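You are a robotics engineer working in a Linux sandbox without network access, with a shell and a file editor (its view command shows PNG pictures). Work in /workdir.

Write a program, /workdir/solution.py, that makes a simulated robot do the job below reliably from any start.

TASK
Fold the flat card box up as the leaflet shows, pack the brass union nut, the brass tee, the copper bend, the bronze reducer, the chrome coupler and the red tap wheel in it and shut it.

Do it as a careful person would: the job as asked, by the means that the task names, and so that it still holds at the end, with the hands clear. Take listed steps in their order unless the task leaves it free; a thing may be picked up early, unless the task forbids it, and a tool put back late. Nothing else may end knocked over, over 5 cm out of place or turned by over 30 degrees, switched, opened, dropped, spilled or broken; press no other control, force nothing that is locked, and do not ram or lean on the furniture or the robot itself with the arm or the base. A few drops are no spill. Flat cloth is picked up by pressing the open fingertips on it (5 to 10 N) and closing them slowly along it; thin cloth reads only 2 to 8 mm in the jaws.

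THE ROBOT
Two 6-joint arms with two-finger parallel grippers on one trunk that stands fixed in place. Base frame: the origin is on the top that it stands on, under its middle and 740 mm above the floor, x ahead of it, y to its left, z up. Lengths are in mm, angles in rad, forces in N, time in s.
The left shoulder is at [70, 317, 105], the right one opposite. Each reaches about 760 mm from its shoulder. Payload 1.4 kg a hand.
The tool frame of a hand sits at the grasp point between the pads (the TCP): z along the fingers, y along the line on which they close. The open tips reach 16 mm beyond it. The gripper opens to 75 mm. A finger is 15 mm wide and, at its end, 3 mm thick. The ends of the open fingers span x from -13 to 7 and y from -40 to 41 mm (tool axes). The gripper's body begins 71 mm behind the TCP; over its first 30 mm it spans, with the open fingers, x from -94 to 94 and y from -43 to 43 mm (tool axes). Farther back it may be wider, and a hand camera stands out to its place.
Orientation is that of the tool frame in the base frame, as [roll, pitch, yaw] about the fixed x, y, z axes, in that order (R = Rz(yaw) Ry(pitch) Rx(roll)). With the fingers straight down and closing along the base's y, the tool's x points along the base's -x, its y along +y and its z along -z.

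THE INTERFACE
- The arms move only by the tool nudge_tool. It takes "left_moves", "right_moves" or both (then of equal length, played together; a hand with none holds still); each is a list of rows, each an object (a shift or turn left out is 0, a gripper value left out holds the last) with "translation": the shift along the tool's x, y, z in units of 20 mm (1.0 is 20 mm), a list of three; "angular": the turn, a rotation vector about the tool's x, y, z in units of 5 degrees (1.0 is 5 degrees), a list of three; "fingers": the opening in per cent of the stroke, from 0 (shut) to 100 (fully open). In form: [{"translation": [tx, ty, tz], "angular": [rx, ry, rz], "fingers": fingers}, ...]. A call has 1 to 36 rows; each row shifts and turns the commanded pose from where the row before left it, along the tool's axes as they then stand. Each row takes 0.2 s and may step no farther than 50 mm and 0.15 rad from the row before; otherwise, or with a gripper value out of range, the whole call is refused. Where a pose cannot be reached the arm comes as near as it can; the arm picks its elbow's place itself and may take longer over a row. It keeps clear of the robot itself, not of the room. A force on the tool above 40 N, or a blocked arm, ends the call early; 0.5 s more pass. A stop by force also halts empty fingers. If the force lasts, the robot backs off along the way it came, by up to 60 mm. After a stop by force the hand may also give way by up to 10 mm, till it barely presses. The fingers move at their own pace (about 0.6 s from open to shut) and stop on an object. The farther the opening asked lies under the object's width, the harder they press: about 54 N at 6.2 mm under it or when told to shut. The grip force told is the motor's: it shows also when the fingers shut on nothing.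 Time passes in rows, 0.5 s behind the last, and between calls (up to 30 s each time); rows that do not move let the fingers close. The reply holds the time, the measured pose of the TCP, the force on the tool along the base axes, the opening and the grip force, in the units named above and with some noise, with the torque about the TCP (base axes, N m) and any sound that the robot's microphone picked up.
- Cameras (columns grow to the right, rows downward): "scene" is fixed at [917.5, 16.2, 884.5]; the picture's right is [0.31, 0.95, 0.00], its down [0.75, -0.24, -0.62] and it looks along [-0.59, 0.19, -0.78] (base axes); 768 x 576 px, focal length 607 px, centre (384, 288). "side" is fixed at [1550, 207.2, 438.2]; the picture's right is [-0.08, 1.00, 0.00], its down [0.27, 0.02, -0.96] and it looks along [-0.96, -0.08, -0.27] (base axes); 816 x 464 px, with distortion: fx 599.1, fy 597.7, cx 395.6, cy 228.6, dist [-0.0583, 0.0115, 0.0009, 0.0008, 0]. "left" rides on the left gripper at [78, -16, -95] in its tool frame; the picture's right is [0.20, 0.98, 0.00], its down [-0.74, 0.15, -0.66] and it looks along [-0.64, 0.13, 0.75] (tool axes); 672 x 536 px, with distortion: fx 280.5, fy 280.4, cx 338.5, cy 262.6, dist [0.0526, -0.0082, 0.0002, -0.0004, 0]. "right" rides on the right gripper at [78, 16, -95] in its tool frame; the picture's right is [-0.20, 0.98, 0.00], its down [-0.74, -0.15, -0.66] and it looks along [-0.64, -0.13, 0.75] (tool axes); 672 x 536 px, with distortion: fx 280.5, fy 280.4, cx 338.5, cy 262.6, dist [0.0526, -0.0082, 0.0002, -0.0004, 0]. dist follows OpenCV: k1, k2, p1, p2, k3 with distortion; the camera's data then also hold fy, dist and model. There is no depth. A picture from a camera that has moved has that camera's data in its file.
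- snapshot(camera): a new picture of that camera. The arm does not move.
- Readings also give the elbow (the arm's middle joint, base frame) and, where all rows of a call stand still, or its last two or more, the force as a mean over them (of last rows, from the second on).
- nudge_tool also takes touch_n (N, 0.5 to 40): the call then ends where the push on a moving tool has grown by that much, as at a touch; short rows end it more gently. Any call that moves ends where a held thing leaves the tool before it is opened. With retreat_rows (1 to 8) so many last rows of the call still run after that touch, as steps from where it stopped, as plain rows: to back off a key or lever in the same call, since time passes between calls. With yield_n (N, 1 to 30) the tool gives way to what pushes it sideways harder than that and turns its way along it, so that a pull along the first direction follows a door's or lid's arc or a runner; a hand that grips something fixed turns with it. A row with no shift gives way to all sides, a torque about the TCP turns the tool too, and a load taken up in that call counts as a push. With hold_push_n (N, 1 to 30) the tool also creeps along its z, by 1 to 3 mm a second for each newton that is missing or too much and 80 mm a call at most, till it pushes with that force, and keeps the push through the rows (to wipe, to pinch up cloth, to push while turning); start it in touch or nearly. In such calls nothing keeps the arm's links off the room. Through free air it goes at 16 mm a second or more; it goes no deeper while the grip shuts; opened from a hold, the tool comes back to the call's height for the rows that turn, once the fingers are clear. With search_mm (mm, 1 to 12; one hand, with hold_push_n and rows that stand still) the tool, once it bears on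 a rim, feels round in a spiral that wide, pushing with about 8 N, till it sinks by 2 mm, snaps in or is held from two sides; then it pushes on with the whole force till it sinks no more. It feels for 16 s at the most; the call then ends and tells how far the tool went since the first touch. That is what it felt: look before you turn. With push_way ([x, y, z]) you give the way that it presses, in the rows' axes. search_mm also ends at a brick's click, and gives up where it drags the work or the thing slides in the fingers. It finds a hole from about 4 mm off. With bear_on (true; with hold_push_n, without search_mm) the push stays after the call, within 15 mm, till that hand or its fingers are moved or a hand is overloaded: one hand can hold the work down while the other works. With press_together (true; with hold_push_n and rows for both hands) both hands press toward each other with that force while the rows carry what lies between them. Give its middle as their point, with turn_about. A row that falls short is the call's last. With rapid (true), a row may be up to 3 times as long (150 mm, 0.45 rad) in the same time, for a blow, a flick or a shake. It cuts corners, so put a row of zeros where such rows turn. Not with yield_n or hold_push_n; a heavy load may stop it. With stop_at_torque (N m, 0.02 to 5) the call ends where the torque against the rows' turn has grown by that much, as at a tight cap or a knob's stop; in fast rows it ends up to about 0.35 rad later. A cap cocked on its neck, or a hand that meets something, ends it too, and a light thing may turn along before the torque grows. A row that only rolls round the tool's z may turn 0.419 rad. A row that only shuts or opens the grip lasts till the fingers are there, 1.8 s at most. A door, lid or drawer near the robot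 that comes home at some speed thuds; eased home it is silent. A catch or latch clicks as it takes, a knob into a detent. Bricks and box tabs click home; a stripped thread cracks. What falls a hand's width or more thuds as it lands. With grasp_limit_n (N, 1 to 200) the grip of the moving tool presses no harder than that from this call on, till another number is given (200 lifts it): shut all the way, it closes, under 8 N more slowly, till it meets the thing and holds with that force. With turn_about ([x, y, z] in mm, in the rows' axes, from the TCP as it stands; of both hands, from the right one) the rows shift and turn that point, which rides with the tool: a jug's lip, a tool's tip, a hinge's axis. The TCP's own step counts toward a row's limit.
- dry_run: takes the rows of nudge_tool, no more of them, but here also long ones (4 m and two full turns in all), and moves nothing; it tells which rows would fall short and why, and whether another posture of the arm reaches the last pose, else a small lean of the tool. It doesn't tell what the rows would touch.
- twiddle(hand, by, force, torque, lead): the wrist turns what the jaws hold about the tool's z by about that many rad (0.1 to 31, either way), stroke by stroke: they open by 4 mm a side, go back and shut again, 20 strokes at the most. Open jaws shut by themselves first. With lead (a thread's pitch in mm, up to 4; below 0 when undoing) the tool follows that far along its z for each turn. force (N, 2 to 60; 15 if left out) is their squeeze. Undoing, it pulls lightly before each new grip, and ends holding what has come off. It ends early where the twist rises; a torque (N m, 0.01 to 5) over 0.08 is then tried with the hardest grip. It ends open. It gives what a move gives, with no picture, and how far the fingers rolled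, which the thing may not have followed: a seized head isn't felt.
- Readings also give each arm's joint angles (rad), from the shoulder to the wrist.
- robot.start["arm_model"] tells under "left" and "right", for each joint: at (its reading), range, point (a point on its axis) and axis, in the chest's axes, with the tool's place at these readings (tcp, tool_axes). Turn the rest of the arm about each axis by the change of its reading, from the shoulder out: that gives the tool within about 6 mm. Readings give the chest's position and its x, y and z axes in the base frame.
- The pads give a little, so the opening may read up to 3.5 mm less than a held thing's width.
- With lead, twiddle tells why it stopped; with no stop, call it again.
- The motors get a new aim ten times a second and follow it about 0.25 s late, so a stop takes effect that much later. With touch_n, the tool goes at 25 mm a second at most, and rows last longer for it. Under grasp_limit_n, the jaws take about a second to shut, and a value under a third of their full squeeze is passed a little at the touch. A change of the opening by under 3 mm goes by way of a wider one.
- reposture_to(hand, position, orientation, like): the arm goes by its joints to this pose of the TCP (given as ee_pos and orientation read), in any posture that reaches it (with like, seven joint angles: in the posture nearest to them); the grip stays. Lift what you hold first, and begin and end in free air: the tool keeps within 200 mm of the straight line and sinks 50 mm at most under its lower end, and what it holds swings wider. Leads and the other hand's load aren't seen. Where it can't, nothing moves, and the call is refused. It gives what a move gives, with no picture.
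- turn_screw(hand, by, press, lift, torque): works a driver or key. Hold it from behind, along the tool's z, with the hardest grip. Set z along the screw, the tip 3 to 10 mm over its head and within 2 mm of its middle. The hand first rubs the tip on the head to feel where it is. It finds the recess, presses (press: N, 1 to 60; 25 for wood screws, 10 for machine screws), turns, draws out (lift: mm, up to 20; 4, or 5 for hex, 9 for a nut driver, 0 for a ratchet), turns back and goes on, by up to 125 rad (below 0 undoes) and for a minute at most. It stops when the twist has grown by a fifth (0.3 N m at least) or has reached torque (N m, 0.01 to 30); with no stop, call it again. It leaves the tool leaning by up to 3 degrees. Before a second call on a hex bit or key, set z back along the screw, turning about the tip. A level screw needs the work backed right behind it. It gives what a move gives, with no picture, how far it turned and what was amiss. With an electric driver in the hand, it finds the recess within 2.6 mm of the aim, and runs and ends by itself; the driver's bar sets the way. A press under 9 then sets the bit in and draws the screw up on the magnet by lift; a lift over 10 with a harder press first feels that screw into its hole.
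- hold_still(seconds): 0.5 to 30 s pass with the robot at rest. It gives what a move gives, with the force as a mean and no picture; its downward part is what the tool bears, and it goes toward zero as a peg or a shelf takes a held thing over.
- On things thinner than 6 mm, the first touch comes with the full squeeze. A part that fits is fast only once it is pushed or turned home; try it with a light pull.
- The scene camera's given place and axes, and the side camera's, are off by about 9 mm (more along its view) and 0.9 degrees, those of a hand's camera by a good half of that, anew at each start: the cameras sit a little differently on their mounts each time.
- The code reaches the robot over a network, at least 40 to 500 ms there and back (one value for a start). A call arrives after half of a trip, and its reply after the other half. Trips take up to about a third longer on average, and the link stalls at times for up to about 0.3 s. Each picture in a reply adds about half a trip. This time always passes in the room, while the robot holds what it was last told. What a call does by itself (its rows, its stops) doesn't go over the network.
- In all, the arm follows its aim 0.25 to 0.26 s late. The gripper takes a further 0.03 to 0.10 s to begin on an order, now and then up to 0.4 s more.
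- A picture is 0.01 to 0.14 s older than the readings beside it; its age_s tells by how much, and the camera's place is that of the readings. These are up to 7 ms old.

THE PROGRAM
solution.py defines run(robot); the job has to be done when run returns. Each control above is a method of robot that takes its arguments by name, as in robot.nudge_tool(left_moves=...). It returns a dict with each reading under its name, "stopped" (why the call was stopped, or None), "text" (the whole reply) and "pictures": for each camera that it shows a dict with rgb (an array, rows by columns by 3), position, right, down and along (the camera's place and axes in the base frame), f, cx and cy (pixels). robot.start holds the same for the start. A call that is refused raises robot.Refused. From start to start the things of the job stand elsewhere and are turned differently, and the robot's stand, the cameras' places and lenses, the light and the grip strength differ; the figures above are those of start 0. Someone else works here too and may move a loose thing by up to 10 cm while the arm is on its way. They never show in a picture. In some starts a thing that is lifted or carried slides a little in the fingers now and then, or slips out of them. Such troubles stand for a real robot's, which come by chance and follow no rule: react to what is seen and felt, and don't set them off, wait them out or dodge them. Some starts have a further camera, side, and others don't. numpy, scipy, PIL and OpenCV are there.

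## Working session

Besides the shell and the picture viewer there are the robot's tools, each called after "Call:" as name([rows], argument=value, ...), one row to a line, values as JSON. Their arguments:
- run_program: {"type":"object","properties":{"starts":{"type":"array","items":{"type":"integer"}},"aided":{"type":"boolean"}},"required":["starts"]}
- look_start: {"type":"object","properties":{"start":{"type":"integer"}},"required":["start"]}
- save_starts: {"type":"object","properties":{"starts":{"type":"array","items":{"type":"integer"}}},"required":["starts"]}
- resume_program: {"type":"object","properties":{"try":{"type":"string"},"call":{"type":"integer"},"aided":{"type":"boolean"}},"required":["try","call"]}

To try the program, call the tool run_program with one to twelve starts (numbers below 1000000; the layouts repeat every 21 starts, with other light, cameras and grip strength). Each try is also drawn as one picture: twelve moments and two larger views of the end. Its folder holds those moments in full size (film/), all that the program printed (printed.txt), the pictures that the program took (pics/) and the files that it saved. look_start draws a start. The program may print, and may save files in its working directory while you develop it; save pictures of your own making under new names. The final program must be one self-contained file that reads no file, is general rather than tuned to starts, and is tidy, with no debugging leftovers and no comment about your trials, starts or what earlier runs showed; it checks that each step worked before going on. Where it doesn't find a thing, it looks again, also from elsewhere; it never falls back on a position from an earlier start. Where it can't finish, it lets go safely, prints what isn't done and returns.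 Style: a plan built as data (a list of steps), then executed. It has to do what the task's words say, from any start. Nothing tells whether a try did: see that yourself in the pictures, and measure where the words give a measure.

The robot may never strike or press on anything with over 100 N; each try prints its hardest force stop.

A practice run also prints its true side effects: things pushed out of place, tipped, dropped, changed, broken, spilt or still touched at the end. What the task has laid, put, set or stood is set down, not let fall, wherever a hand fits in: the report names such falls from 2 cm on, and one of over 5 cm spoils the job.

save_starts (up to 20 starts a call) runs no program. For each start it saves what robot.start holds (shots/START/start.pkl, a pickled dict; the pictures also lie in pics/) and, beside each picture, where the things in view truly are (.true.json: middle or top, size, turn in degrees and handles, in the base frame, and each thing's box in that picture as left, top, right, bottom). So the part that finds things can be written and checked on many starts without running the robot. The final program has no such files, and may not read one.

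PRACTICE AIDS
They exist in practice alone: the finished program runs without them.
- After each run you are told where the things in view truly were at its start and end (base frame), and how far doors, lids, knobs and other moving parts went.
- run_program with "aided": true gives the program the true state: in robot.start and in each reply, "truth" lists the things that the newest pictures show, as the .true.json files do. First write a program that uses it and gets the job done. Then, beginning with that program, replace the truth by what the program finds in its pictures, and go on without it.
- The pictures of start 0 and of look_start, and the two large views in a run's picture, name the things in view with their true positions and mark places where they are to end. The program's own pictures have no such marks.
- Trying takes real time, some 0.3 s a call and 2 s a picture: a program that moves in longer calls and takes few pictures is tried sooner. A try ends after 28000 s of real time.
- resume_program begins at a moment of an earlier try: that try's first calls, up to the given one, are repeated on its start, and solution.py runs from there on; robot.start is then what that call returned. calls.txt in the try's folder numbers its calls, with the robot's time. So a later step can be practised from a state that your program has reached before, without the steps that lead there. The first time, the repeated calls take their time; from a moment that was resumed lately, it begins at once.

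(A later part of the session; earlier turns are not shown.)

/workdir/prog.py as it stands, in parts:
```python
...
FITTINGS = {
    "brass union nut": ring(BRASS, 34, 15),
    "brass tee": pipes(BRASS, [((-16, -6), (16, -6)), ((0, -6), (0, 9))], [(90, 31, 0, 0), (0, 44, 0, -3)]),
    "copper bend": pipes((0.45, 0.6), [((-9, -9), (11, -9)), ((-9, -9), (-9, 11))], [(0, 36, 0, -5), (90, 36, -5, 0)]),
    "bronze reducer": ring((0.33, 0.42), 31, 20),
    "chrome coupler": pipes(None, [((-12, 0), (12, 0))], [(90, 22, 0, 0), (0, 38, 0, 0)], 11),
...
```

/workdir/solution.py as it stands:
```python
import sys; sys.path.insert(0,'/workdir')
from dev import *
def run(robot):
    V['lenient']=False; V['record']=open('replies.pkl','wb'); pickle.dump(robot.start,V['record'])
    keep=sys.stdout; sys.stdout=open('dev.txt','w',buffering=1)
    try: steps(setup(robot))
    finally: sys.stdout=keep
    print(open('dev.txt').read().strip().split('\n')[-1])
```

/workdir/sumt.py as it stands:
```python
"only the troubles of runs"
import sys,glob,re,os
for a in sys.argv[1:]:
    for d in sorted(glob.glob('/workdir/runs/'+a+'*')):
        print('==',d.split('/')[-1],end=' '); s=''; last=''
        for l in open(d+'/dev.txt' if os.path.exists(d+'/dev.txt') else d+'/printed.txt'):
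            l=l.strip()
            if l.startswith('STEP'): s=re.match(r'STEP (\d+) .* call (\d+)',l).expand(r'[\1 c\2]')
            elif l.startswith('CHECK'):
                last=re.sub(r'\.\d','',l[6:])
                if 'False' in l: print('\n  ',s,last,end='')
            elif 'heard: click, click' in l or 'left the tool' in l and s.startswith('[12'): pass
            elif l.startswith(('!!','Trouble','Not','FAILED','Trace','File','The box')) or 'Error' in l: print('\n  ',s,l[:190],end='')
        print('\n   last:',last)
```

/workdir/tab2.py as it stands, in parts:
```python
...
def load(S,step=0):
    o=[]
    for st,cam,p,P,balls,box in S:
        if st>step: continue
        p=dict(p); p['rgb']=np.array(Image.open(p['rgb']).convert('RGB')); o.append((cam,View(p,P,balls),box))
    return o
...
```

Call:
run_program(starts=[4001,4004,4005,4007,4010,4012,4013,4015,4019], aided=true)

```text
start 4001: the program ran to its end; ended at 840 s after 490 calls; force stops 0; side effects: none; picture: runs/092_start4001/film.png
truly, at the start (base frame, mm): flat card box middle [245.0, 71.0, 2.0], turned 38.0 degrees; brass union nut middle [503.0, 412.0, 12.0], turned -74.0 degrees; flat card box inside top [243.0, 72.0, 3.0], turned 38.0 degrees; brass tee middle [518.0, 352.0, 14.0], turned -74.0 degrees; copper bend middle [538.0, 285.0, 13.0], turned -75.0 degrees; bronze reducer middle [570.0, 431.0, 14.0], turned -74.0 degrees; chrome coupler middle [587.0, 371.0, 14.0], turned -74.0 degrees; red tap wheel middle [604.0, 311.0, 13.0], turned -74.0 degrees; pink t-shirt middle [314.0, 495.0, 32.0], its own corners (two of the hem, then the upper outer ends) [[379.0, 426.0, 2.0], [313.0, 468.0, 1.0], [385.0, 569.0, 1.0], [317.0, 393.0, 3.0]],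 the middle of its top edge [299.0, 590.0, 2.0], 18% lying open; flat card box inner wall middle [332.0, -43.0, 2.0], turned to 0.0 degrees (shut 90.0, open 0.0); flat card box wall top middle [317.0, -22.0, 2.0], turned to -0.0 degrees (shut 90.0, open 0.0); flat card box left front ear middle [208.0, -77.0, 2.0], turned to -0.0 degrees (shut 90.0, open 0.0); flat card box front wall middle [301.0, -2.0, 2.0], turned to -0.0 degrees (shut 90.0, open 0.0); flat card box right lid wing middle [220.0, 280.0, 2.0], turned to 0.0 degrees (shut 90.0, open 0.0); flat card box lid flap middle [85.0, 276.0, 2.0], turned to 0.0 degrees (shut 90.0, open 0.0); flat card box right front ear middle [396.0, 69.0, 2.0], turned to -0.0 degrees (shut 90.0, open 0.0)
truly, at the end (base frame, mm): flat card box middle [259.0, -2.0, 2.0], turned 1.0 degrees; brass union nut middle [206.0, 27.0, 11.0], turned 151.0 degrees; flat card box inside top [258.0, 0.0, 3.0], turned 1.0 degrees; brass tee middle [257.0, 21.0, 13.0], turned -179.0 degrees; copper bend middle [309.0, 22.0, 12.0], turned 179.0 degrees; bronze reducer middle [209.0, -28.0, 13.0], turned 150.0 degrees; chrome coupler middle [257.0, -25.0, 13.0], turned -179.0 degrees; red tap wheel middle [309.0, -25.0, 12.0], turned -169.0 degrees; pink t-shirt middle [314.0, 495.0, 32.0], its own corners (two of the hem, then the upper outer ends) [[379.0, 426.0, 2.0], [313.0, 468.0, 1.0], [385.0, 569.0, 1.0], [317.0, 393.0, 3.0]], the middle of its top edge [299.0, 590.0, 2.0], 18% lying open; fittings tray middle [562.0, 349.0, 6.0], turned -74.0 degrees; flat card box right back ear middle [329.0, 65.0, 24.0], turned to 91.3 degrees (shut 90.0, open 0.0); flat card box back wall middle [257.0, 68.0, 24.0], turned to 87.6 degrees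 (shut 90.0, open 0.0); flat card box wall top middle [260.0, -68.0, 47.0], turned to 88.2 degrees (shut 90.0, open 0.0); flat card box right front ear middle [328.0, -66.0, 24.0], turned to 89.6 degrees (shut 90.0, open 0.0); flat card box front wall middle [260.0, -71.0, 24.0], turned to 89.3 degrees (shut 90.0, open 0.0); flat card box inner wall middle [260.0, -64.0, 25.0], turned to 90.9 degrees (shut 90.0, open 0.0)
truly, parts that move: flat card box inner wall turns from 90 (shut) to 0 (open) degrees: 0 at the start, 0 to 110.1 on the way, 90.9 at the end; flat card box wall top turns from 90 (shut) to 0 (open) degrees: -0 at the start, -0 to 97.7 on the way, 88.2 at the end; flat card box left front ear turns from 90 (shut) to 0 (open) degrees: -0 at the start, -10.3 to 148.1 on the way, 89.6 at the end; flat card box front wall turns from 90 (shut) to 0 (open) degrees: -0 at the start, -0.7 to 91.5 on the way, 89.3 at the end; flat card box right lid wing turns from 90 (shut) to 0 (open) degrees: 0 at the start, 0 to 168.4 on the way, 94.7 at the end; flat card box lid flap turns from 90 (shut) to 0 (open) degrees: 0 at the start, 0 to 105 on the way, 84.3 at the end; flat card box right front ear turns from 90 (shut) to 0 (open) degrees: -0 at the start, -1.8 to 151.8 on the way, 89.6 at the end; flat card box left side turns from 90 (shut) to 0 (open) degrees: 0 at the start, -0.1 to 139.3 on the way, 89.2 at the end
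END 33 call 490 t 840 real 1555 mem 649

start 4004: the program ran to its end; ended at 804 s after 492 calls; force stops 0; side effects: none; picture: runs/092_start4004/film.png
truly, at the start (base frame, mm): flat card box middle [202.0, 58.0, 2.0], turned 33.0 degrees; brass union nut middle [416.0, 238.0, 12.0], turned -37.0 degrees; flat card box inside top [201.0, 60.0, 3.0], turned 33.0 degrees; brass tee middle [465.0, 200.0, 14.0], turned -37.0 degrees; copper bend middle [521.0, 159.0, 13.0], turned -37.0 degrees; bronze reducer middle [459.0, 294.0, 14.0], turned -37.0 degrees; chrome coupler middle [508.0, 257.0, 14.0], turned -37.0 degrees; red tap wheel middle [557.0, 219.0, 13.0], turned -37.0 degrees; fittings tray middle [489.0, 231.0, 6.0], turned -37.0 degrees; flat card box right back ear middle [253.0, 199.0, 2.0], turned to 0.0 degrees (shut 90.0, open 0.0); pink t-shirt middle [326.0, 487.0, 35.0], its own corners (two of the hem, then the upper outer ends) [[380.0, 427.0, 2.0], [313.0, 468.0, 1.0], [384.0, 568.0, 1.0], [317.0, 393.0, 3.0]], the middle of its top edge [298.0, 589.0, 2.0], 17% lying open; flat card box right side middle [303.0, 122.0, 2.0], turned to 0.0 degrees (shut 90.0, open 0.0); flat card box right lid wing middle [196.0, 269.0, 2.0], turned to 0.0 degrees (shut 90.0, open 0.0); flat card box right front ear middle [353.0, 43.0, 2.0], turned to -0.0 degrees (shut 90.0, open 0.0); flat card box inner wall middle [279.0, -62.0, 2.0], turned to 0.0 degrees (shut 90.0, open 0.0); flat card box wall top middle [266.0, -41.0, 2.0], turned to -0.0 degrees (shut 90.0, open 0.0)
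truly, at the end (base frame, mm): flat card box middle [263.0, 1.0, 2.0], turned 0.0 degrees; brass union nut middle [210.0, 20.0, 11.0], turned -150.0 degrees; flat card box inside top [263.0, 3.0, 3.0], turned 0.0 degrees; brass tee middle [262.0, 28.0, 13.0], turned -90.0 degrees; copper bend middle [312.0, 21.0, 12.0], turned -89.0 degrees; bronze reducer middle [209.0, -22.0, 13.0], turned -149.0 degrees; chrome coupler middle [261.0, -17.0, 13.0], turned -92.0 degrees; red tap wheel middle [313.0, -22.0, 12.0], turned -133.0 degrees; pink t-shirt middle [326.0, 487.0, 35.0], its own corners (two of the hem, then the upper outer ends) [[380.0, 427.0, 2.0], [313.0, 468.0, 1.0], [384.0, 568.0, 1.0], [317.0, 393.0, 3.0]], the middle of its top edge [298.0, 589.0, 2.0], 17% lying open; fittings tray middle [491.0, 224.0, 6.0], turned -37.0 degrees; flat card box right back ear middle [334.0, 65.0, 24.0], turned to 94.0 degrees (shut 90.0, open 0.0); flat card box back wall middle [262.0, 71.0, 24.0], turned to 88.0 degrees (shut 90.0, open 0.0); flat card box right front ear middle [331.0, -64.0, 24.0], turned to 89.6 degrees (shut 90.0, open 0.0); flat card box wall top middle [263.0, -65.0, 47.0], turned to 87.1 degrees (shut 90.0, open 0.0); flat card box front wall middle [264.0, -68.0, 24.0], turned to 89.3 degrees (shut 90.0, open 0.0); flat card box inner wall middle [263.0, -61.0, 25.0], turned to 92.0 degrees (shut 90.0, open 0.0)
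truly, parts that move: flat card box right back ear turns from 90 (shut) to 0 (open) degrees: 0 at the start, -1.2 to 172 on the way, 94 at the end; flat card box right side turns from 90 (shut) to 0 (open) degrees: 0 at the start, 0 to 135.6 on the way, 89.2 at the end; flat card box right lid wing turns from 90 (shut) to 0 (open) degrees: 0 at the start, 0 to 169.2 on the way, 94.9 at the end; flat card box right front ear turns from 90 (shut) to 0 (open) degrees: -0 at the start, -2.5 to 147.3 on the way, 89.6 at the end; flat card box inner wall turns from 90 (shut) to 0 (open) degrees: 0 at the start, 0 to 109.6 on the way, 92 at the end; flat card box wall top turns from 90 (shut) to 0 (open) degrees: -0 at the start, -0 to 98.4 on the way, 87.1 at the end; flat card box front wall turns from 90 (shut) to 0 (open) degrees: -0 at the start, -0.5 to 92 on the way, 89.3 at the end; flat card box lid turns from 90 (shut) to 0 (open) degrees: -0 at the start, -0.6 to 95 on the way, 95 at the end
END 33 call 492 t 804 real 1559 mem 637

start 4005: the program ran to its end; ended at 821 s after 489 calls; force stops 0; side effects: none; picture: runs/092_start4005/film.png
truly, at the start (base frame, mm): flat card box middle [251.0, 98.0, 2.0], turned 67.0 degrees; brass union nut middle [539.0, 238.0, 12.0], turned 32.0 degrees; flat card box inside top [249.0, 98.0, 3.0], turned 67.0 degrees; brass tee middle [592.0, 269.0, 14.0], turned 32.0 degrees; copper bend middle [651.0, 308.0, 13.0], turned 32.0 degrees; bronze reducer middle [502.0, 297.0, 14.0], turned 32.0 degrees; chrome coupler middle [554.0, 330.0, 14.0], turned 32.0 degrees; red tap wheel middle [606.0, 363.0, 13.0], turned 32.0 degrees; pink t-shirt middle [324.0, 489.0, 34.0], its own corners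 (two of the hem, then the upper outer ends) [[380.0, 427.0, 2.0], [313.0, 468.0, 1.0], [384.0, 568.0, 1.0], [317.0, 393.0, 3.0]], the middle of its top edge [298.0, 589.0, 2.0], 17% lying open; flat card box right lid wing middle [126.0, 268.0, 2.0], turned to 0.0 degrees (shut 90.0, open 0.0); flat card box left front ear middle [292.0, -49.0, 2.0], turned to -0.0 degrees (shut 90.0, open 0.0); flat card box right back ear middle [212.0, 242.0, 2.0], turned to 0.0 degrees (shut 90.0, open 0.0); flat card box inner wall middle [383.0, 42.0, 2.0], turned to 0.0 degrees (shut 90.0, open 0.0); flat card box left side middle [205.0, -12.0, 2.0], turned to 0.0 degrees (shut 90.0, open 0.0); flat card box right side middle [297.0, 208.0, 2.0], turned to 0.0 degrees (shut 90.0, open 0.0); flat card box wall top middle [359.0, 52.0, 2.0], turned to -0.0 degrees (shut 90.0, open 0.0)
truly, at the end (base frame, mm): flat card box middle [267.0, 5.0, 2.0], turned 0.0 degrees; brass union nut middle [214.0, 25.0, 11.0], turned -72.0 degrees; flat card box inside top [267.0, 7.0, 3.0], turned 0.0 degrees; brass tee middle [263.0, 29.0, 13.0], turned -90.0 degrees; copper bend middle [317.0, 21.0, 12.0], turned -92.0 degrees; bronze reducer middle [216.0, -19.0, 13.0], turned -79.0 degrees; chrome coupler middle [266.0, -26.0, 13.0], turned -89.0 degrees; red tap wheel middle [318.0, -18.0, 12.0], turned -70.0 degrees; pink t-shirt middle [324.0, 489.0, 34.0], its own corners (two of the hem, then the upper outer ends) [[380.0, 427.0, 2.0], [313.0, 468.0, 1.0], [384.0, 568.0, 1.0], [317.0, 393.0, 3.0]], the middle of its top edge [298.0, 589.0, 2.0], 17% lying open; fittings tray middle [573.0, 300.0, 6.0], turned 33.0 degrees; flat card box right back ear middle [338.0, 71.0, 24.0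], turned to 91.4 degrees (shut 90.0, open 0.0); flat card box back wall middle [267.0, 75.0, 24.0], turned to 87.6 degrees (shut 90.0, open 0.0); flat card box right front ear middle [336.0, -60.0, 24.0], turned to 89.6 degrees (shut 90.0, open 0.0); flat card box wall top middle [268.0, -61.0, 47.0], turned to 88.3 degrees (shut 90.0, open 0.0); flat card box front wall middle [268.0, -64.0, 24.0], turned to 89.3 degrees (shut 90.0, open 0.0); flat card box left back ear middle [195.0, 70.0, 24.0], turned to 91.2 degrees (shut 90.0, open 0.0)
truly, parts that move: flat card box right lid wing turns from 90 (shut) to 0 (open) degrees: 0 at the start, 0 to 169.1 on the way, 94.7 at the end; flat card box left front ear turns from 90 (shut) to 0 (open) degrees: -0 at the start, -5.9 to 148.1 on the way, 89.6 at the end; flat card box right back ear turns from 90 (shut) to 0 (open) degrees: 0 at the start, -1.4 to 172 on the way, 91.4 at the end; flat card box inner wall turns from 90 (shut) to 0 (open) degrees: 0 at the start, 0 to 109.6 on the way, 90.8 at the end; flat card box left side turns from 90 (shut) to 0 (open) degrees: 0 at the start, 0 to 137.3 on the way, 89.2 at the end; flat card box right side turns from 90 (shut) to 0 (open) degrees: 0 at the start, 0 to 134.9 on the way, 89.2 at the end; flat card box wall top turns from 90 (shut) to 0 (open) degrees: -0 at the start, -0 to 97.6 on the way, 88.3 at the end; flat card box front wall turns from 90 (shut) to 0 (open) degrees: -0 at the start, -0.3 to 92 on the way, 89.3 at the end
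END 33 call 489 t 821 real 1564 mem 617

start 4007: the program ran to its end; ended at 942 s after 484 calls; force stops 0; side effects: none; picture: runs/092_start4007/film.png
truly, at the start (base frame, mm): flat card box middle [188.0, 17.0, 2.0], turned 52.0 degrees; brass union nut middle [513.0, 264.0, 12.0], turned 176.0 degrees; flat card box inside top [187.0, 18.0, 3.0], turned 52.0 degrees; brass tee middle [451.0, 270.0, 14.0], turned 176.0 degrees; copper bend middle [381.0, 274.0, 13.0], turned 176.0 degrees; bronze reducer middle [507.0, 194.0, 14.0], turned 176.0 degrees; chrome coupler middle [445.0, 199.0, 14.0], turned 176.0 degrees; red tap wheel middle [384.0, 204.0, 13.0], turned 176.0 degrees; fittings tray middle [448.0, 231.0, 6.0], turned 176.0 degrees; pink t-shirt middle [255.0, 416.0, 35.0], its own corners (two of the hem, then the upper outer ends) [[309.0, 356.0, 2.0], [243.0, 397.0, 1.0], [313.0, 498.0, 1.0], [247.0, 322.0, 3.0]], the middle of its top edge [228.0, 519.0, 2.0], 17% lying open; flat card box right side middle [262.0, 110.0, 2.0], turned to 0.0 degrees (shut 90.0, open 0.0); flat card box inner wall middle [300.0, -72.0, 2.0], turned to 0.0 degrees (shut 90.0, open 0.0); flat card box right back ear middle [191.0, 167.0, 2.0], turned to 0.0 degrees (shut 90.0, open 0.0); flat card box right front ear middle [336.0, 52.0, 2.0], turned to -0.0 degrees (shut 90.0, open 0.0); flat card box left front ear middle [188.0, -135.0, 2.0], turned to -0.0 degrees (shut 90.0, open 0.0); flat card box wall top middle [280.0, -56.0, 2.0], turned to -0.0 degrees (shut 90.0, open 0.0)
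truly, at the end (base frame, mm): flat card box middle [262.0, 4.0, 2.0], turned 0.0 degrees; brass union nut middle [209.0, 25.0, 11.0], turned 73.0 degrees; flat card box inside top [262.0, 5.0, 3.0], turned 0.0 degrees; brass tee middle [264.0, 28.0, 13.0], turned 90.0 degrees; copper bend middle [313.0, 30.0, 12.0], turned 89.0 degrees; bronze reducer middle [209.0, -20.0, 13.0], turned 91.0 degrees; chrome coupler middle [261.0, -19.0, 13.0], turned 90.0 degrees; red tap wheel middle [313.0, -20.0, 12.0], turned 97.0 degrees; pink t-shirt middle [255.0, 416.0, 35.0], its own corners (two of the hem, then the upper outer ends) [[309.0, 356.0, 2.0], [243.0, 397.0, 1.0], [313.0, 498.0, 1.0], [247.0, 322.0, 3.0]], the middle of its top edge [228.0, 519.0, 2.0], 17% lying open; fittings tray middle [450.0, 205.0, 6.0], turned 177.0 degrees; flat card box right back ear middle [333.0, 69.0, 24.0], turned to 92.6 degrees (shut 90.0, open 0.0); flat card box back wall middle [262.0, 74.0, 24.0], turned to 87.8 degrees (shut 90.0, open 0.0); flat card box left back ear middle [191.0, 68.0, 24.0], turned to 92.5 degrees (shut 90.0, open 0.0); flat card box wall top middle [263.0, -62.0, 47.0], turned to 87.5 degrees (shut 90.0, open 0.0); flat card box right front ear middle [331.0, -62.0, 24.0], turned to 89.6 degrees (shut 90.0, open 0.0); flat card box front wall middle [263.0, -66.0, 24.0], turned to 89.3 degrees (shut 90.0, open 0.0)
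truly, parts that move: flat card box right side turns from 90 (shut) to 0 (open) degrees: 0 at the start, 0 to 135.3 on the way, 89.2 at the end; flat card box inner wall turns from 90 (shut) to 0 (open) degrees: 0 at the start, 0 to 109.8 on the way, 91.6 at the end; flat card box right back ear turns from 90 (shut) to 0 (open) degrees: 0 at the start, -1.3 to 172 on the way, 92.6 at the end; flat card box right front ear turns from 90 (shut) to 0 (open) degrees: -0 at the start, -2 to 149 on the way, 89.6 at the end; flat card box left front ear turns from 90 (shut) to 0 (open) degrees: -0 at the start, -4.4 to 145.3 on the way, 89.6 at the end; flat card box wall top turns from 90 (shut) to 0 (open) degrees: -0 at the start, -0 to 98.4 on the way, 87.5 at the end; flat card box front wall turns from 90 (shut) to 0 (open) degrees: -0 at the start, -0.4 to 91.7 on the way, 89.3 at the end; flat card box right lid wing turns from 90 (shut) to 0 (open) degrees: 0 at the start, 0 to 166 on the way, 94.2 at the end
END 33 call 484 t 942 real 1685 mem 642

start 4010: the program ran to its end; ended at 967 s after 490 calls; force stops 0; side effects: none; picture: runs/092_start4010/film.png
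truly, at the start (base frame, mm): flat card box middle [230.0, 86.0, 2.0], turned 68.0 degrees; brass union nut middle [473.0, 368.0, 12.0], turned -78.0 degrees; flat card box inside top [228.0, 87.0, 3.0], turned 68.0 degrees; brass tee middle [484.0, 307.0, 14.0], turned -78.0 degrees; copper bend middle [500.0, 238.0, 13.0], turned -78.0 degrees; bronze reducer middle [541.0, 382.0, 14.0], turned -78.0 degrees; chrome coupler middle [554.0, 321.0, 14.0], turned -78.0 degrees; red tap wheel middle [567.0, 261.0, 13.0], turned -78.0 degrees; pink t-shirt middle [323.0, 491.0, 33.0], its own corners (two of the hem, then the upper outer ends) [[380.0, 426.0, 2.0], [313.0, 468.0, 1.0], [384.0, 568.0, 1.0], [317.0, 393.0, 3.0]], the middle of its top edge [299.0, 590.0, 2.0], 17% lying open; flat card box left front ear middle [272.0, -60.0, 2.0], turned to -0.0 degrees (shut 90.0, open 0.0); flat card box right lid wing middle [104.0, 255.0, 2.0], turned to 0.0 degrees (shut 90.0, open 0.0); flat card box right back ear middle [191.0, 231.0, 2.0], turned to 0.0 degrees (shut 90.0, open 0.0); flat card box inner wall middle [362.0, 32.0, 2.0], turned to 0.0 degrees (shut 90.0, open 0.0); flat card box wall top middle [339.0, 42.0, 2.0], turned to -0.0 degrees (shut 90.0, open 0.0); flat card box left side middle [185.0, -24.0, 2.0], turned to 0.0 degrees (shut 90.0, open 0.0); flat card box right side middle [275.0, 196.0, 2.0], turned to 0.0 degrees (shut 90.0, open 0.0)
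truly, at the end (base frame, mm): flat card box middle [268.0, 3.0, 2.0], turned 1.0 degrees; brass union nut middle [213.0, 26.0, 11.0], turned 153.0 degrees; flat card box inside top [268.0, 5.0, 3.0], turned 1.0 degrees; brass tee middle [262.0, 25.0, 13.0], turned 180.0 degrees; copper bend middle [317.0, 20.0, 12.0], turned 177.0 degrees; bronze reducer middle [215.0, -18.0, 13.0], turned 177.0 degrees; chrome coupler middle [264.0, -23.0, 13.0], turned 180.0 degrees; red tap wheel middle [315.0, -18.0, 12.0], turned -167.0 degrees; pink t-shirt middle [323.0, 491.0, 33.0], its own corners (two of the hem, then the upper outer ends) [[380.0, 426.0, 2.0], [313.0, 468.0, 1.0], [384.0, 568.0, 1.0], [317.0, 393.0, 3.0]], the middle of its top edge [299.0, 590.0, 2.0], 17% lying open; fittings tray middle [525.0, 307.0, 6.0], turned -78.0 degrees; flat card box right back ear middle [338.0, 69.0, 24.0], turned to 93.1 degrees (shut 90.0, open 0.0); flat card box back wall middle [266.0, 73.0, 24.0], turned to 87.8 degrees (shut 90.0, open 0.0); flat card box wall top middle [269.0, -63.0, 47.0], turned to 87.7 degrees (shut 90.0, open 0.0); flat card box right front ear middle [337.0, -61.0, 24.0], turned to 89.6 degrees (shut 90.0, open 0.0); flat card box front wall middle [269.0, -66.0, 24.0], turned to 89.3 degrees (shut 90.0, open 0.0); flat card box left back ear middle [195.0, 66.0, 24.0], turned to 92.7 degrees (shut 90.0, open 0.0)
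truly, parts that move: flat card box left front ear turns from 90 (shut) to 0 (open) degrees: -0 at the start, -6.9 to 147.7 on the way, 89.6 at the end; flat card box right lid wing turns from 90 (shut) to 0 (open) degrees: 0 at the start, 0 to 168.4 on the way, 95.8 at the end; flat card box right back ear turns from 90 (shut) to 0 (open) degrees: 0 at the start, -1.3 to 172 on the way, 93.1 at the end; flat card box inner wall turns from 90 (shut) to 0 (open) degrees: 0 at the start, 0 to 109.4 on the way, 91.4 at the end; flat card box wall top turns from 90 (shut) to 0 (open) degrees: -0 at the start, -0 to 98.1 on the way, 87.7 at the end; flat card box left side turns from 90 (shut) to 0 (open) degrees: 0 at the start, 0 to 137.8 on the way, 89.8 at the end; flat card box right side turns from 90 (shut) to 0 (open) degrees: 0 at the start, 0 to 135.4 on the way, 89.2 at the end; flat card box front wall turns from 90 (shut) to 0 (open) degrees: -0 at the start, -0.4 to 91.5 on the way, 89.3 at the end
END 33 call 490 t 967 real 1665 mem 634

start 4012: the program ran to its end; ended at 861 s after 494 calls; force stops 0; side effects: none; picture: runs/092_start4012/film.png
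truly, at the start (base frame, mm): flat card box middle [272.0, 98.0, 2.0], turned 25.0 degrees; brass union nut middle [571.0, 439.0, 12.0], turned -113.0 degrees; flat card box inside top [271.0, 99.0, 3.0], turned 25.0 degrees; brass tee middle [546.0, 382.0, 14.0], turned -113.0 degrees; copper bend middle [520.0, 317.0, 13.0], turned -113.0 degrees; bronze reducer middle [636.0, 412.0, 14.0], turned -113.0 degrees; chrome coupler middle [612.0, 354.0, 14.0], turned -113.0 degrees; red tap wheel middle [588.0, 297.0, 13.0], turned -113.0 degrees; pink t-shirt middle [357.0, 529.0, 32.0], its own corners (two of the hem, then the upper outer ends) [[415.0, 462.0, 2.0], [348.0, 504.0, 1.0], [419.0, 604.0, 1.0], [353.0, 428.0, 3.0]], the middle of its top edge [334.0, 625.0, 2.0], 17% lying open; flat card box lid flap middle [161.0, 333.0, 2.0], turned to 0.0 degrees (shut 90.0, open 0.0); flat card box inner wall middle [333.0, -32.0, 2.0], turned to 0.0 degrees (shut 90.0, open 0.0); flat card box wall top middle [322.0, -9.0, 2.0], turned to -0.0 degrees (shut 90.0, open 0.0); flat card box right lid wing middle [293.0, 308.0, 2.0], turned to 0.0 degrees (shut 90.0, open 0.0); flat card box left front ear middle [205.0, -38.0, 2.0], turned to -0.0 degrees (shut 90.0, open 0.0); flat card box front wall middle [311.0, 15.0, 2.0], turned to -0.0 degrees (shut 90.0, open 0.0); flat card box lid middle [196.0, 259.0, 2.0], turned to -0.0 degrees (shut 90.0, open 0.0)
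truly, at the end (base frame, mm): flat card box middle [272.0, 4.0, 2.0], turned 1.0 degrees; brass union nut middle [218.0, 29.0, 11.0], turned 130.0 degrees; flat card box inside top [272.0, 5.0, 3.0], turned 1.0 degrees; brass tee middle [260.0, 26.0, 13.0], turned -177.0 degrees; copper bend middle [321.0, 20.0, 12.0], turned 180.0 degrees; bronze reducer middle [218.0, -17.0, 13.0], turned 153.0 degrees; chrome coupler middle [270.0, -20.0, 13.0], turned 177.0 degrees; red tap wheel middle [321.0, -18.0, 12.0], turned 150.0 degrees; pink t-shirt middle [357.0, 529.0, 32.0], its own corners (two of the hem, then the upper outer ends) [[415.0, 462.0, 2.0], [348.0, 504.0, 1.0], [419.0, 604.0, 1.0], [353.0, 428.0, 3.0]], the middle of its top edge [334.0, 625.0, 2.0], 17% lying open; fittings tray middle [582.0, 363.0, 6.0], turned -113.0 degrees; flat card box right back ear middle [342.0, 68.0, 24.0], turned to 96.8 degrees (shut 90.0, open 0.0); flat card box back wall middle [271.0, 73.0, 24.0], turned to 88.5 degrees (shut 90.0, open 0.0); flat card box wall top middle [274.0, -62.0, 47.0], turned to 87.2 degrees (shut 90.0, open 0.0); flat card box right front ear middle [342.0, -61.0, 24.0], turned to 89.6 degrees (shut 90.0, open 0.0); flat card box front wall middle [274.0, -66.0, 24.0], turned to 89.4 degrees (shut 90.0, open 0.0); flat card box left back ear middle [200.0, 64.0, 24.0], turned to 98.0 degrees (shut 90.0, open 0.0)
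truly, parts that move: flat card box lid flap turns from 90 (shut) to 0 (open) degrees: 0 at the start, 0 to 105.9 on the way, 85.3 at the end; flat card box inner wall turns from 90 (shut) to 0 (open) degrees: 0 at the start, 0 to 110 on the way, 91.9 at the end; flat card box wall top turns from 90 (shut) to 0 (open) degrees: -0 at the start, -0 to 98.6 on the way, 87.2 at the end; flat card box right lid wing turns from 90 (shut) to 0 (open) degrees: 0 at the start, 0 to 168 on the way, 94.3 at the end; flat card box left front ear turns from 90 (shut) to 0 (open) degrees: -0 at the start, -6 to 148.3 on the way, 89.6 at the end; flat card box front wall turns from 90 (shut) to 0 (open) degrees: -0 at the start, -0.9 to 91.5 on the way, 89.4 at the end; flat card box lid turns from 90 (shut) to 0 (open) degrees: -0 at the start, -0.8 to 94.5 on the way, 94.5 at the end; flat card box right front ear turns from 90 (shut) to 0 (open) degrees: -0 at the start, -2.8 to 152.8 on the way, 89.6 at the end
END 33 call 494 t 861 real 1582 mem 644

start 4013: the program ran to its end; ended at 854 s after 485 calls; force stops 0; side effects: none; picture: runs/092_start4013/film.png
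truly, at the start (base frame, mm): flat card box middle [251.0, 76.0, 2.0], turned 38.0 degrees; brass union nut middle [429.0, 251.0, 12.0], turned -39.0 degrees; flat card box inside top [250.0, 77.0, 3.0], turned 38.0 degrees; brass tee middle [476.0, 211.0, 14.0], turned -39.0 degrees; copper bend middle [531.0, 168.0, 13.0], turned -39.0 degrees; bronze reducer middle [473.0, 306.0, 14.0], turned -39.0 degrees; chrome coupler middle [521.0, 267.0, 14.0], turned -39.0 degrees; red tap wheel middle [569.0, 228.0, 13.0], turned -39.0 degrees; fittings tray middle [501.0, 242.0, 6.0], turned -39.0 degrees; flat card box right back ear middle [289.0, 221.0, 2.0], turned to 0.0 degrees (shut 90.0, open 0.0); flat card box right side middle [345.0, 149.0, 2.0], turned to 0.0 degrees (shut 90.0, open 0.0); flat card box right lid wing middle [226.0, 285.0, 2.0], turned to 0.0 degrees (shut 90.0, open 0.0); pink t-shirt middle [326.0, 487.0, 35.0], its own corners (two of the hem, then the upper outer ends) [[380.0, 427.0, 2.0], [313.0, 468.0, 1.0], [384.0, 568.0, 1.0], [317.0, 393.0, 3.0]], the middle of its top edge [298.0, 589.0, 2.0], 17% lying open; flat card box right front ear middle [403.0, 74.0, 2.0], turned to -0.0 degrees (shut 90.0, open 0.0); flat card box back wall middle [195.0, 148.0, 2.0], turned to -0.0 degrees (shut 90.0, open 0.0); flat card box inner wall middle [339.0, -37.0, 2.0], turned to 0.0 degrees (shut 90.0, open 0.0)
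truly, at the end (base frame, mm): flat card box middle [268.0, 6.0, 2.0], turned 1.0 degrees; brass union nut middle [213.0, 34.0, 11.0], turned -153.0 degrees; flat card box inside top [268.0, 8.0, 3.0], turned 1.0 degrees; brass tee middle [263.0, 31.0, 13.0], turned -89.0 degrees; copper bend middle [316.0, 24.0, 12.0], turned -90.0 degrees; bronze reducer middle [213.0, -22.0, 13.0], turned -148.0 degrees; chrome coupler middle [265.0, -17.0, 13.0], turned -89.0 degrees; red tap wheel middle [317.0, -15.0, 12.0], turned -134.0 degrees; pink t-shirt middle [326.0, 487.0, 35.0], its own corners (two of the hem, then the upper outer ends) [[380.0, 427.0, 2.0], [313.0, 468.0, 1.0], [384.0, 568.0, 1.0], [317.0, 393.0, 3.0]], the middle of its top edge [298.0, 589.0, 2.0], 17% lying open; fittings tray middle [502.0, 231.0, 6.0], turned -39.0 degrees; flat card box right back ear middle [338.0, 72.0, 24.0], turned to 92.8 degrees (shut 90.0, open 0.0); flat card box back wall middle [266.0, 76.0, 24.0], turned to 87.8 degrees (shut 90.0, open 0.0); flat card box right front ear middle [337.0, -58.0, 24.0], turned to 89.6 degrees (shut 90.0, open 0.0); flat card box wall top middle [269.0, -60.0, 47.0], turned to 87.4 degrees (shut 90.0, open 0.0); flat card box front wall middle [269.0, -63.0, 24.0], turned to 89.3 degrees (shut 90.0, open 0.0); flat card box left back ear middle [195.0, 69.0, 24.0], turned to 92.6 degrees (shut 90.0, open 0.0)
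truly, parts that move: flat card box right back ear turns from 90 (shut) to 0 (open) degrees: 0 at the start, -1.4 to 172 on the way, 92.8 at the end; flat card box right side turns from 90 (shut) to 0 (open) degrees: 0 at the start, 0 to 135 on the way, 89.2 at the end; flat card box right lid wing turns from 90 (shut) to 0 (open) degrees: 0 at the start, 0 to 169.2 on the way, 95.3 at the end; flat card box right front ear turns from 90 (shut) to 0 (open) degrees: -0 at the start, -1.5 to 148.9 on the way, 89.6 at the end; flat card box back wall turns from 90 (shut) to 0 (open) degrees: -0 at the start, -4.8 to 90.8 on the way, 87.8 at the end; flat card box inner wall turns from 90 (shut) to 0 (open) degrees: 0 at the start, 0 to 109.5 on the way, 91.7 at the end; flat card box wall top turns from 90 (shut) to 0 (open) degrees: -0 at the start, -0 to 98.7 on the way, 87.4 at the end; flat card box lid turns from 90 (shut) to 0 (open) degrees: -0 at the start, -0.9 to 95.1 on the way, 95.1 at the end
END 33 call 485 t 854 real 1567 mem 638

start 4015: the program ran to its end; ended at 798 s after 485 calls; force stops 0; side effects: none; picture: runs/092_start4015/film.png
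truly, at the start (base frame, mm): flat card box middle [222.0, 78.0, 2.0], turned 48.0 degrees; brass union nut middle [567.0, 377.0, 12.0], turned -166.0 degrees; flat card box inside top [221.0, 79.0, 3.0], turned 48.0 degrees; brass tee middle [507.0, 363.0, 14.0], turned -166.0 degrees; copper bend middle [439.0, 344.0, 13.0], turned -166.0 degrees; bronze reducer middle [584.0, 309.0, 14.0], turned -166.0 degrees; chrome coupler middle [524.0, 293.0, 14.0], turned -166.0 degrees; red tap wheel middle [464.0, 278.0, 13.0], turned -166.0 degrees; pink t-shirt middle [326.0, 487.0, 35.0], its own corners (two of the hem, then the upper outer ends) [[380.0, 427.0, 2.0], [313.0, 468.0, 1.0], [384.0, 568.0, 1.0], [317.0, 393.0, 3.0]], the middle of its top edge [298.0, 589.0, 2.0], 17% lying open; flat card box inner wall middle [329.0, -17.0, 2.0], turned to 0.0 degrees (shut 90.0, open 0.0); flat card box left front ear middle [213.0, -73.0, 2.0], turned to -0.0 degrees (shut 90.0, open 0.0); flat card box wall top middle [310.0, 0.0, 2.0], turned to -0.0 degrees (shut 90.0, open 0.0); flat card box front wall middle [290.0, 17.0, 2.0], turned to -0.0 degrees (shut 90.0, open 0.0); flat card box right lid wing middle [160.0, 280.0, 2.0], turned to 0.0 degrees (shut 90.0, open 0.0); flat card box left side middle [142.0, -10.0, 2.0], turned to 0.0 degrees (shut 90.0, open 0.0); flat card box right front ear middle [372.0, 104.0, 2.0], turned to -0.0 degrees (shut 90.0, open 0.0)
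truly, at the end (base frame, mm): flat card box middle [261.0, 0.0, 2.0], turned 1.0 degrees; brass union nut middle [207.0, 18.0, 11.0], turned 92.0 degrees; flat card box inside top [261.0, 2.0, 3.0], turned 1.0 degrees; brass tee middle [257.0, 23.0, 13.0], turned 98.0 degrees; copper bend middle [310.0, 37.0, 12.0], turned 91.0 degrees; bronze reducer middle [205.0, -20.0, 13.0], turned 91.0 degrees; chrome coupler middle [253.0, -20.0, 13.0], turned 91.0 degrees; red tap wheel middle [309.0, -29.0, 12.0], turned 97.0 degrees; pink t-shirt middle [326.0, 487.0, 35.0], its own corners (two of the hem, then the upper outer ends) [[380.0, 427.0, 2.0], [313.0, 468.0, 1.0], [384.0, 568.0, 1.0], [317.0, 393.0, 3.0]], the middle of its top edge [298.0, 589.0, 2.0], 17% lying open; fittings tray middle [528.0, 302.0, 6.0], turned -165.0 degrees; flat card box right back ear middle [332.0, 65.0, 24.0], turned to 93.5 degrees (shut 90.0, open 0.0); flat card box back wall middle [260.0, 70.0, 24.0], turned to 87.9 degrees (shut 90.0, open 0.0); flat card box right front ear middle [330.0, -65.0, 24.0], turned to 89.6 degrees (shut 90.0, open 0.0); flat card box wall top middle [262.0, -66.0, 47.0], turned to 87.4 degrees (shut 90.0, open 0.0); flat card box front wall middle [262.0, -69.0, 24.0], turned to 89.3 degrees (shut 90.0, open 0.0); flat card box inner wall middle [262.0, -62.0, 25.0], turned to 91.7 degrees (shut 90.0, open 0.0)
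truly, parts that move: flat card box inner wall turns from 90 (shut) to 0 (open) degrees: 0 at the start, 0 to 109.9 on the way, 91.7 at the end; flat card box left front ear turns from 90 (shut) to 0 (open) degrees: -0 at the start, -5 to 146.2 on the way, 89.6 at the end; flat card box wall top turns from 90 (shut) to 0 (open) degrees: -0 at the start, -0 to 97.8 on the way, 87.4 at the end; flat card box front wall turns from 90 (shut) to 0 (open) degrees: -0 at the start, -0.3 to 92.3 on the way, 89.3 at the end; flat card box right lid wing turns from 90 (shut) to 0 (open) degrees: 0 at the start, 0 to 169.6 on the way, 94.7 at the end; flat card box left side turns from 90 (shut) to 0 (open) degrees: 0 at the start, 0 to 136.8 on the way, 89.2 at the end; flat card box right front ear turns from 90 (shut) to 0 (open) degrees: -0 at the start, -4.4 to 145.3 on the way, 89.6 at the end; flat card box right back ear turns from 90 (shut) to 0 (open) degrees: 0 at the start, -1 to 172 on the way, 93.5 at the end
END 33 call 485 t 798 real 1504 mem 638

start 4019: the program ran to its end; ended at 807 s after 494 calls; force stops 0; side effects: none; picture: runs/092_start4019/film.png
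truly, at the start (base frame, mm): flat card box middle [207.0, 99.0, 2.0], turned 24.0 degrees; brass union nut middle [535.0, 226.0, 12.0], turned 146.0 degrees; flat card box inside top [206.0, 100.0, 3.0], turned 24.0 degrees; brass tee middle [484.0, 262.0, 14.0], turned 146.0 degrees; copper bend middle [425.0, 299.0, 13.0], turned 146.0 degrees; bronze reducer middle [496.0, 168.0, 14.0], turned 146.0 degrees; chrome coupler middle [444.0, 202.0, 14.0], turned 146.0 degrees; red tap wheel middle [393.0, 237.0, 13.0], turned 146.0 degrees; fittings tray middle [462.0, 229.0, 6.0], turned 146.0 degrees; flat card box right back ear middle [279.0, 230.0, 2.0], turned to 0.0 degrees (shut 90.0, open 0.0); flat card box right lid wing middle [234.0, 308.0, 2.0], turned to 0.0 degrees (shut 90.0, open 0.0); flat card box right side middle [316.0, 147.0, 2.0], turned to 0.0 degrees (shut 90.0, open 0.0); pink t-shirt middle [326.0, 487.0, 35.0], its own corners (two of the hem, then the upper outer ends) [[380.0, 427.0, 2.0], [313.0, 468.0, 1.0], [384.0, 568.0, 1.0], [317.0, 393.0, 3.0]], the middle of its top edge [298.0, 589.0, 2.0], 17% lying open; flat card box right front ear middle [354.0, 60.0, 2.0], turned to -0.0 degrees (shut 90.0, open 0.0); flat card box back wall middle [170.0, 183.0, 2.0], turned to -0.0 degrees (shut 90.0, open 0.0); flat card box lid middle [135.0, 262.0, 2.0], turned to -0.0 degrees (shut 90.0, open 0.0)
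truly, at the end (base frame, mm): flat card box middle [271.0, 8.0, 2.0], turned 2.0 degrees; brass union nut middle [218.0, 28.0, 11.0], turned 30.0 degrees; flat card box inside top [271.0, 10.0, 3.0], turned 2.0 degrees; brass tee middle [271.0, 35.0, 13.0], turned 93.0 degrees; copper bend middle [321.0, 41.0, 12.0], turned 90.0 degrees; bronze reducer middle [220.0, -10.0, 13.0], turned 61.0 degrees; chrome coupler middle [271.0, -13.0, 13.0], turned 92.0 degrees; red tap wheel middle [322.0, -12.0, 12.0], turned 61.0 degrees; pink t-shirt middle [326.0, 487.0, 35.0], its own corners (two of the hem, then the upper outer ends) [[380.0, 427.0, 2.0], [313.0, 468.0, 1.0], [384.0, 568.0, 1.0], [317.0, 393.0, 3.0]], the middle of its top edge [298.0, 589.0, 2.0], 17% lying open; fittings tray middle [462.0, 226.0, 6.0], turned 147.0 degrees; flat card box right back ear middle [340.0, 75.0, 24.0], turned to 92.4 degrees (shut 90.0, open 0.0); flat card box back wall middle [269.0, 78.0, 24.0], turned to 87.8 degrees (shut 90.0, open 0.0); flat card box wall top middle [273.0, -58.0, 47.0], turned to 87.6 degrees (shut 90.0, open 0.0); flat card box right front ear middle [341.0, -56.0, 24.0], turned to 89.6 degrees (shut 90.0, open 0.0); flat card box left back ear middle [198.0, 70.0, 24.0], turned to 92.4 degrees (shut 90.0, open 0.0); flat card box front wall middle [273.0, -61.0, 24.0], turned to 89.3 degrees (shut 90.0, open 0.0)
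truly, parts that move: flat card box right back ear turns from 90 (shut) to 0 (open) degrees: 0 at the start, -1.3 to 172 on the way, 92.4 at the end; flat card box right lid wing turns from 90 (shut) to 0 (open) degrees: 0 at the start, 0 to 166.1 on the way, 93 at the end; flat card box right side turns from 90 (shut) to 0 (open) degrees: 0 at the start, 0 to 135.2 on the way, 89.1 at the end; flat card box right front ear turns from 90 (shut) to 0 (open) degrees: -0 at the start, -1.8 to 149.6 on the way, 89.6 at the end; flat card box back wall turns from 90 (shut) to 0 (open) degrees: -0 at the start, -3.2 to 90.8 on the way, 87.8 at the end; flat card box lid turns from 90 (shut) to 0 (open) degrees: -0 at the start, -0.5 to 95.2 on the way, 95.2 at the end; flat card box inner wall turns from 90 (shut) to 0 (open) degrees: 0 at the start, 0 to 105.3 on the way, 91.5 at the end; flat card box lid flap turns from 90 (shut) to 0 (open) degrees: 0 at the start, 0 to 104.8 on the way, 84.5 at the end
END 33 call 494 t 807 real 1563 mem 618
```

```bash
cd /workdir; cp prog.py solution.py; cp prog.py prog_092.py; python3 sumt.py 092; cat > traymove.py <<'E'
from dev import *
import glob
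for d in sorted(sum((glob.glob('runs/'+a+'*') for a in sys.argv[1:]),[])):
    try: L,_=pickle.load(open(d+'/log.pkl','rb'))
    except Exception: continue
    last={}; o=[]; ls=None
    for l in L:
        if l['step']>21: break
        ds=[]
        for n in FITTINGS:
            t=l['truth'].get(n)
            if t:
                c=np.array(t['centre'][:2])
                if n in last: ds.append(c-last[n])
                last[n]=c
        if ds:
            m=np.median(ds,0)
            if norm(m)>1.5:
                o.append('[%s..%d] %s'%(ls,l['step'],m))
                for n in last:
                    if n not in l['truth']: last[n]=last[n]+m
            ls=l['step']
    if o: print(d[5:],int(d.split('start')[1])%21,*o)
E
python3 traymove.py 08 092
```

```text
== 092_start4001 
   [13 c241] !! 248 stopped in row 5 (right hand): the held thing left the tool; the commanded pose is now the measured one
   last: True bw 89/87 lid 92/95 f 88/84
== 092_start4004 
   last: True bw 89/88 lid 92/95 f 88/84
== 092_start4005 
   last: True bw 89/87 lid 92/95 f 88/84
== 092_start4007 
   last: True bw 89/87 lid 92/95 f 88/84
== 092_start4010 
   last: True bw 89/87 lid 92/95 f 88/84
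== 092_start4012 
   last: True bw 89/88 lid 92/94 f 88/85
== 092_start4013 
   last: True bw 89/87 lid 92/95 f 88/84
== 092_start4015 
   last: True bw 89/87 lid 92/95 f 88/84
== 092_start4019 
   last: True bw 89/87 lid 92/95 f 88/84
```

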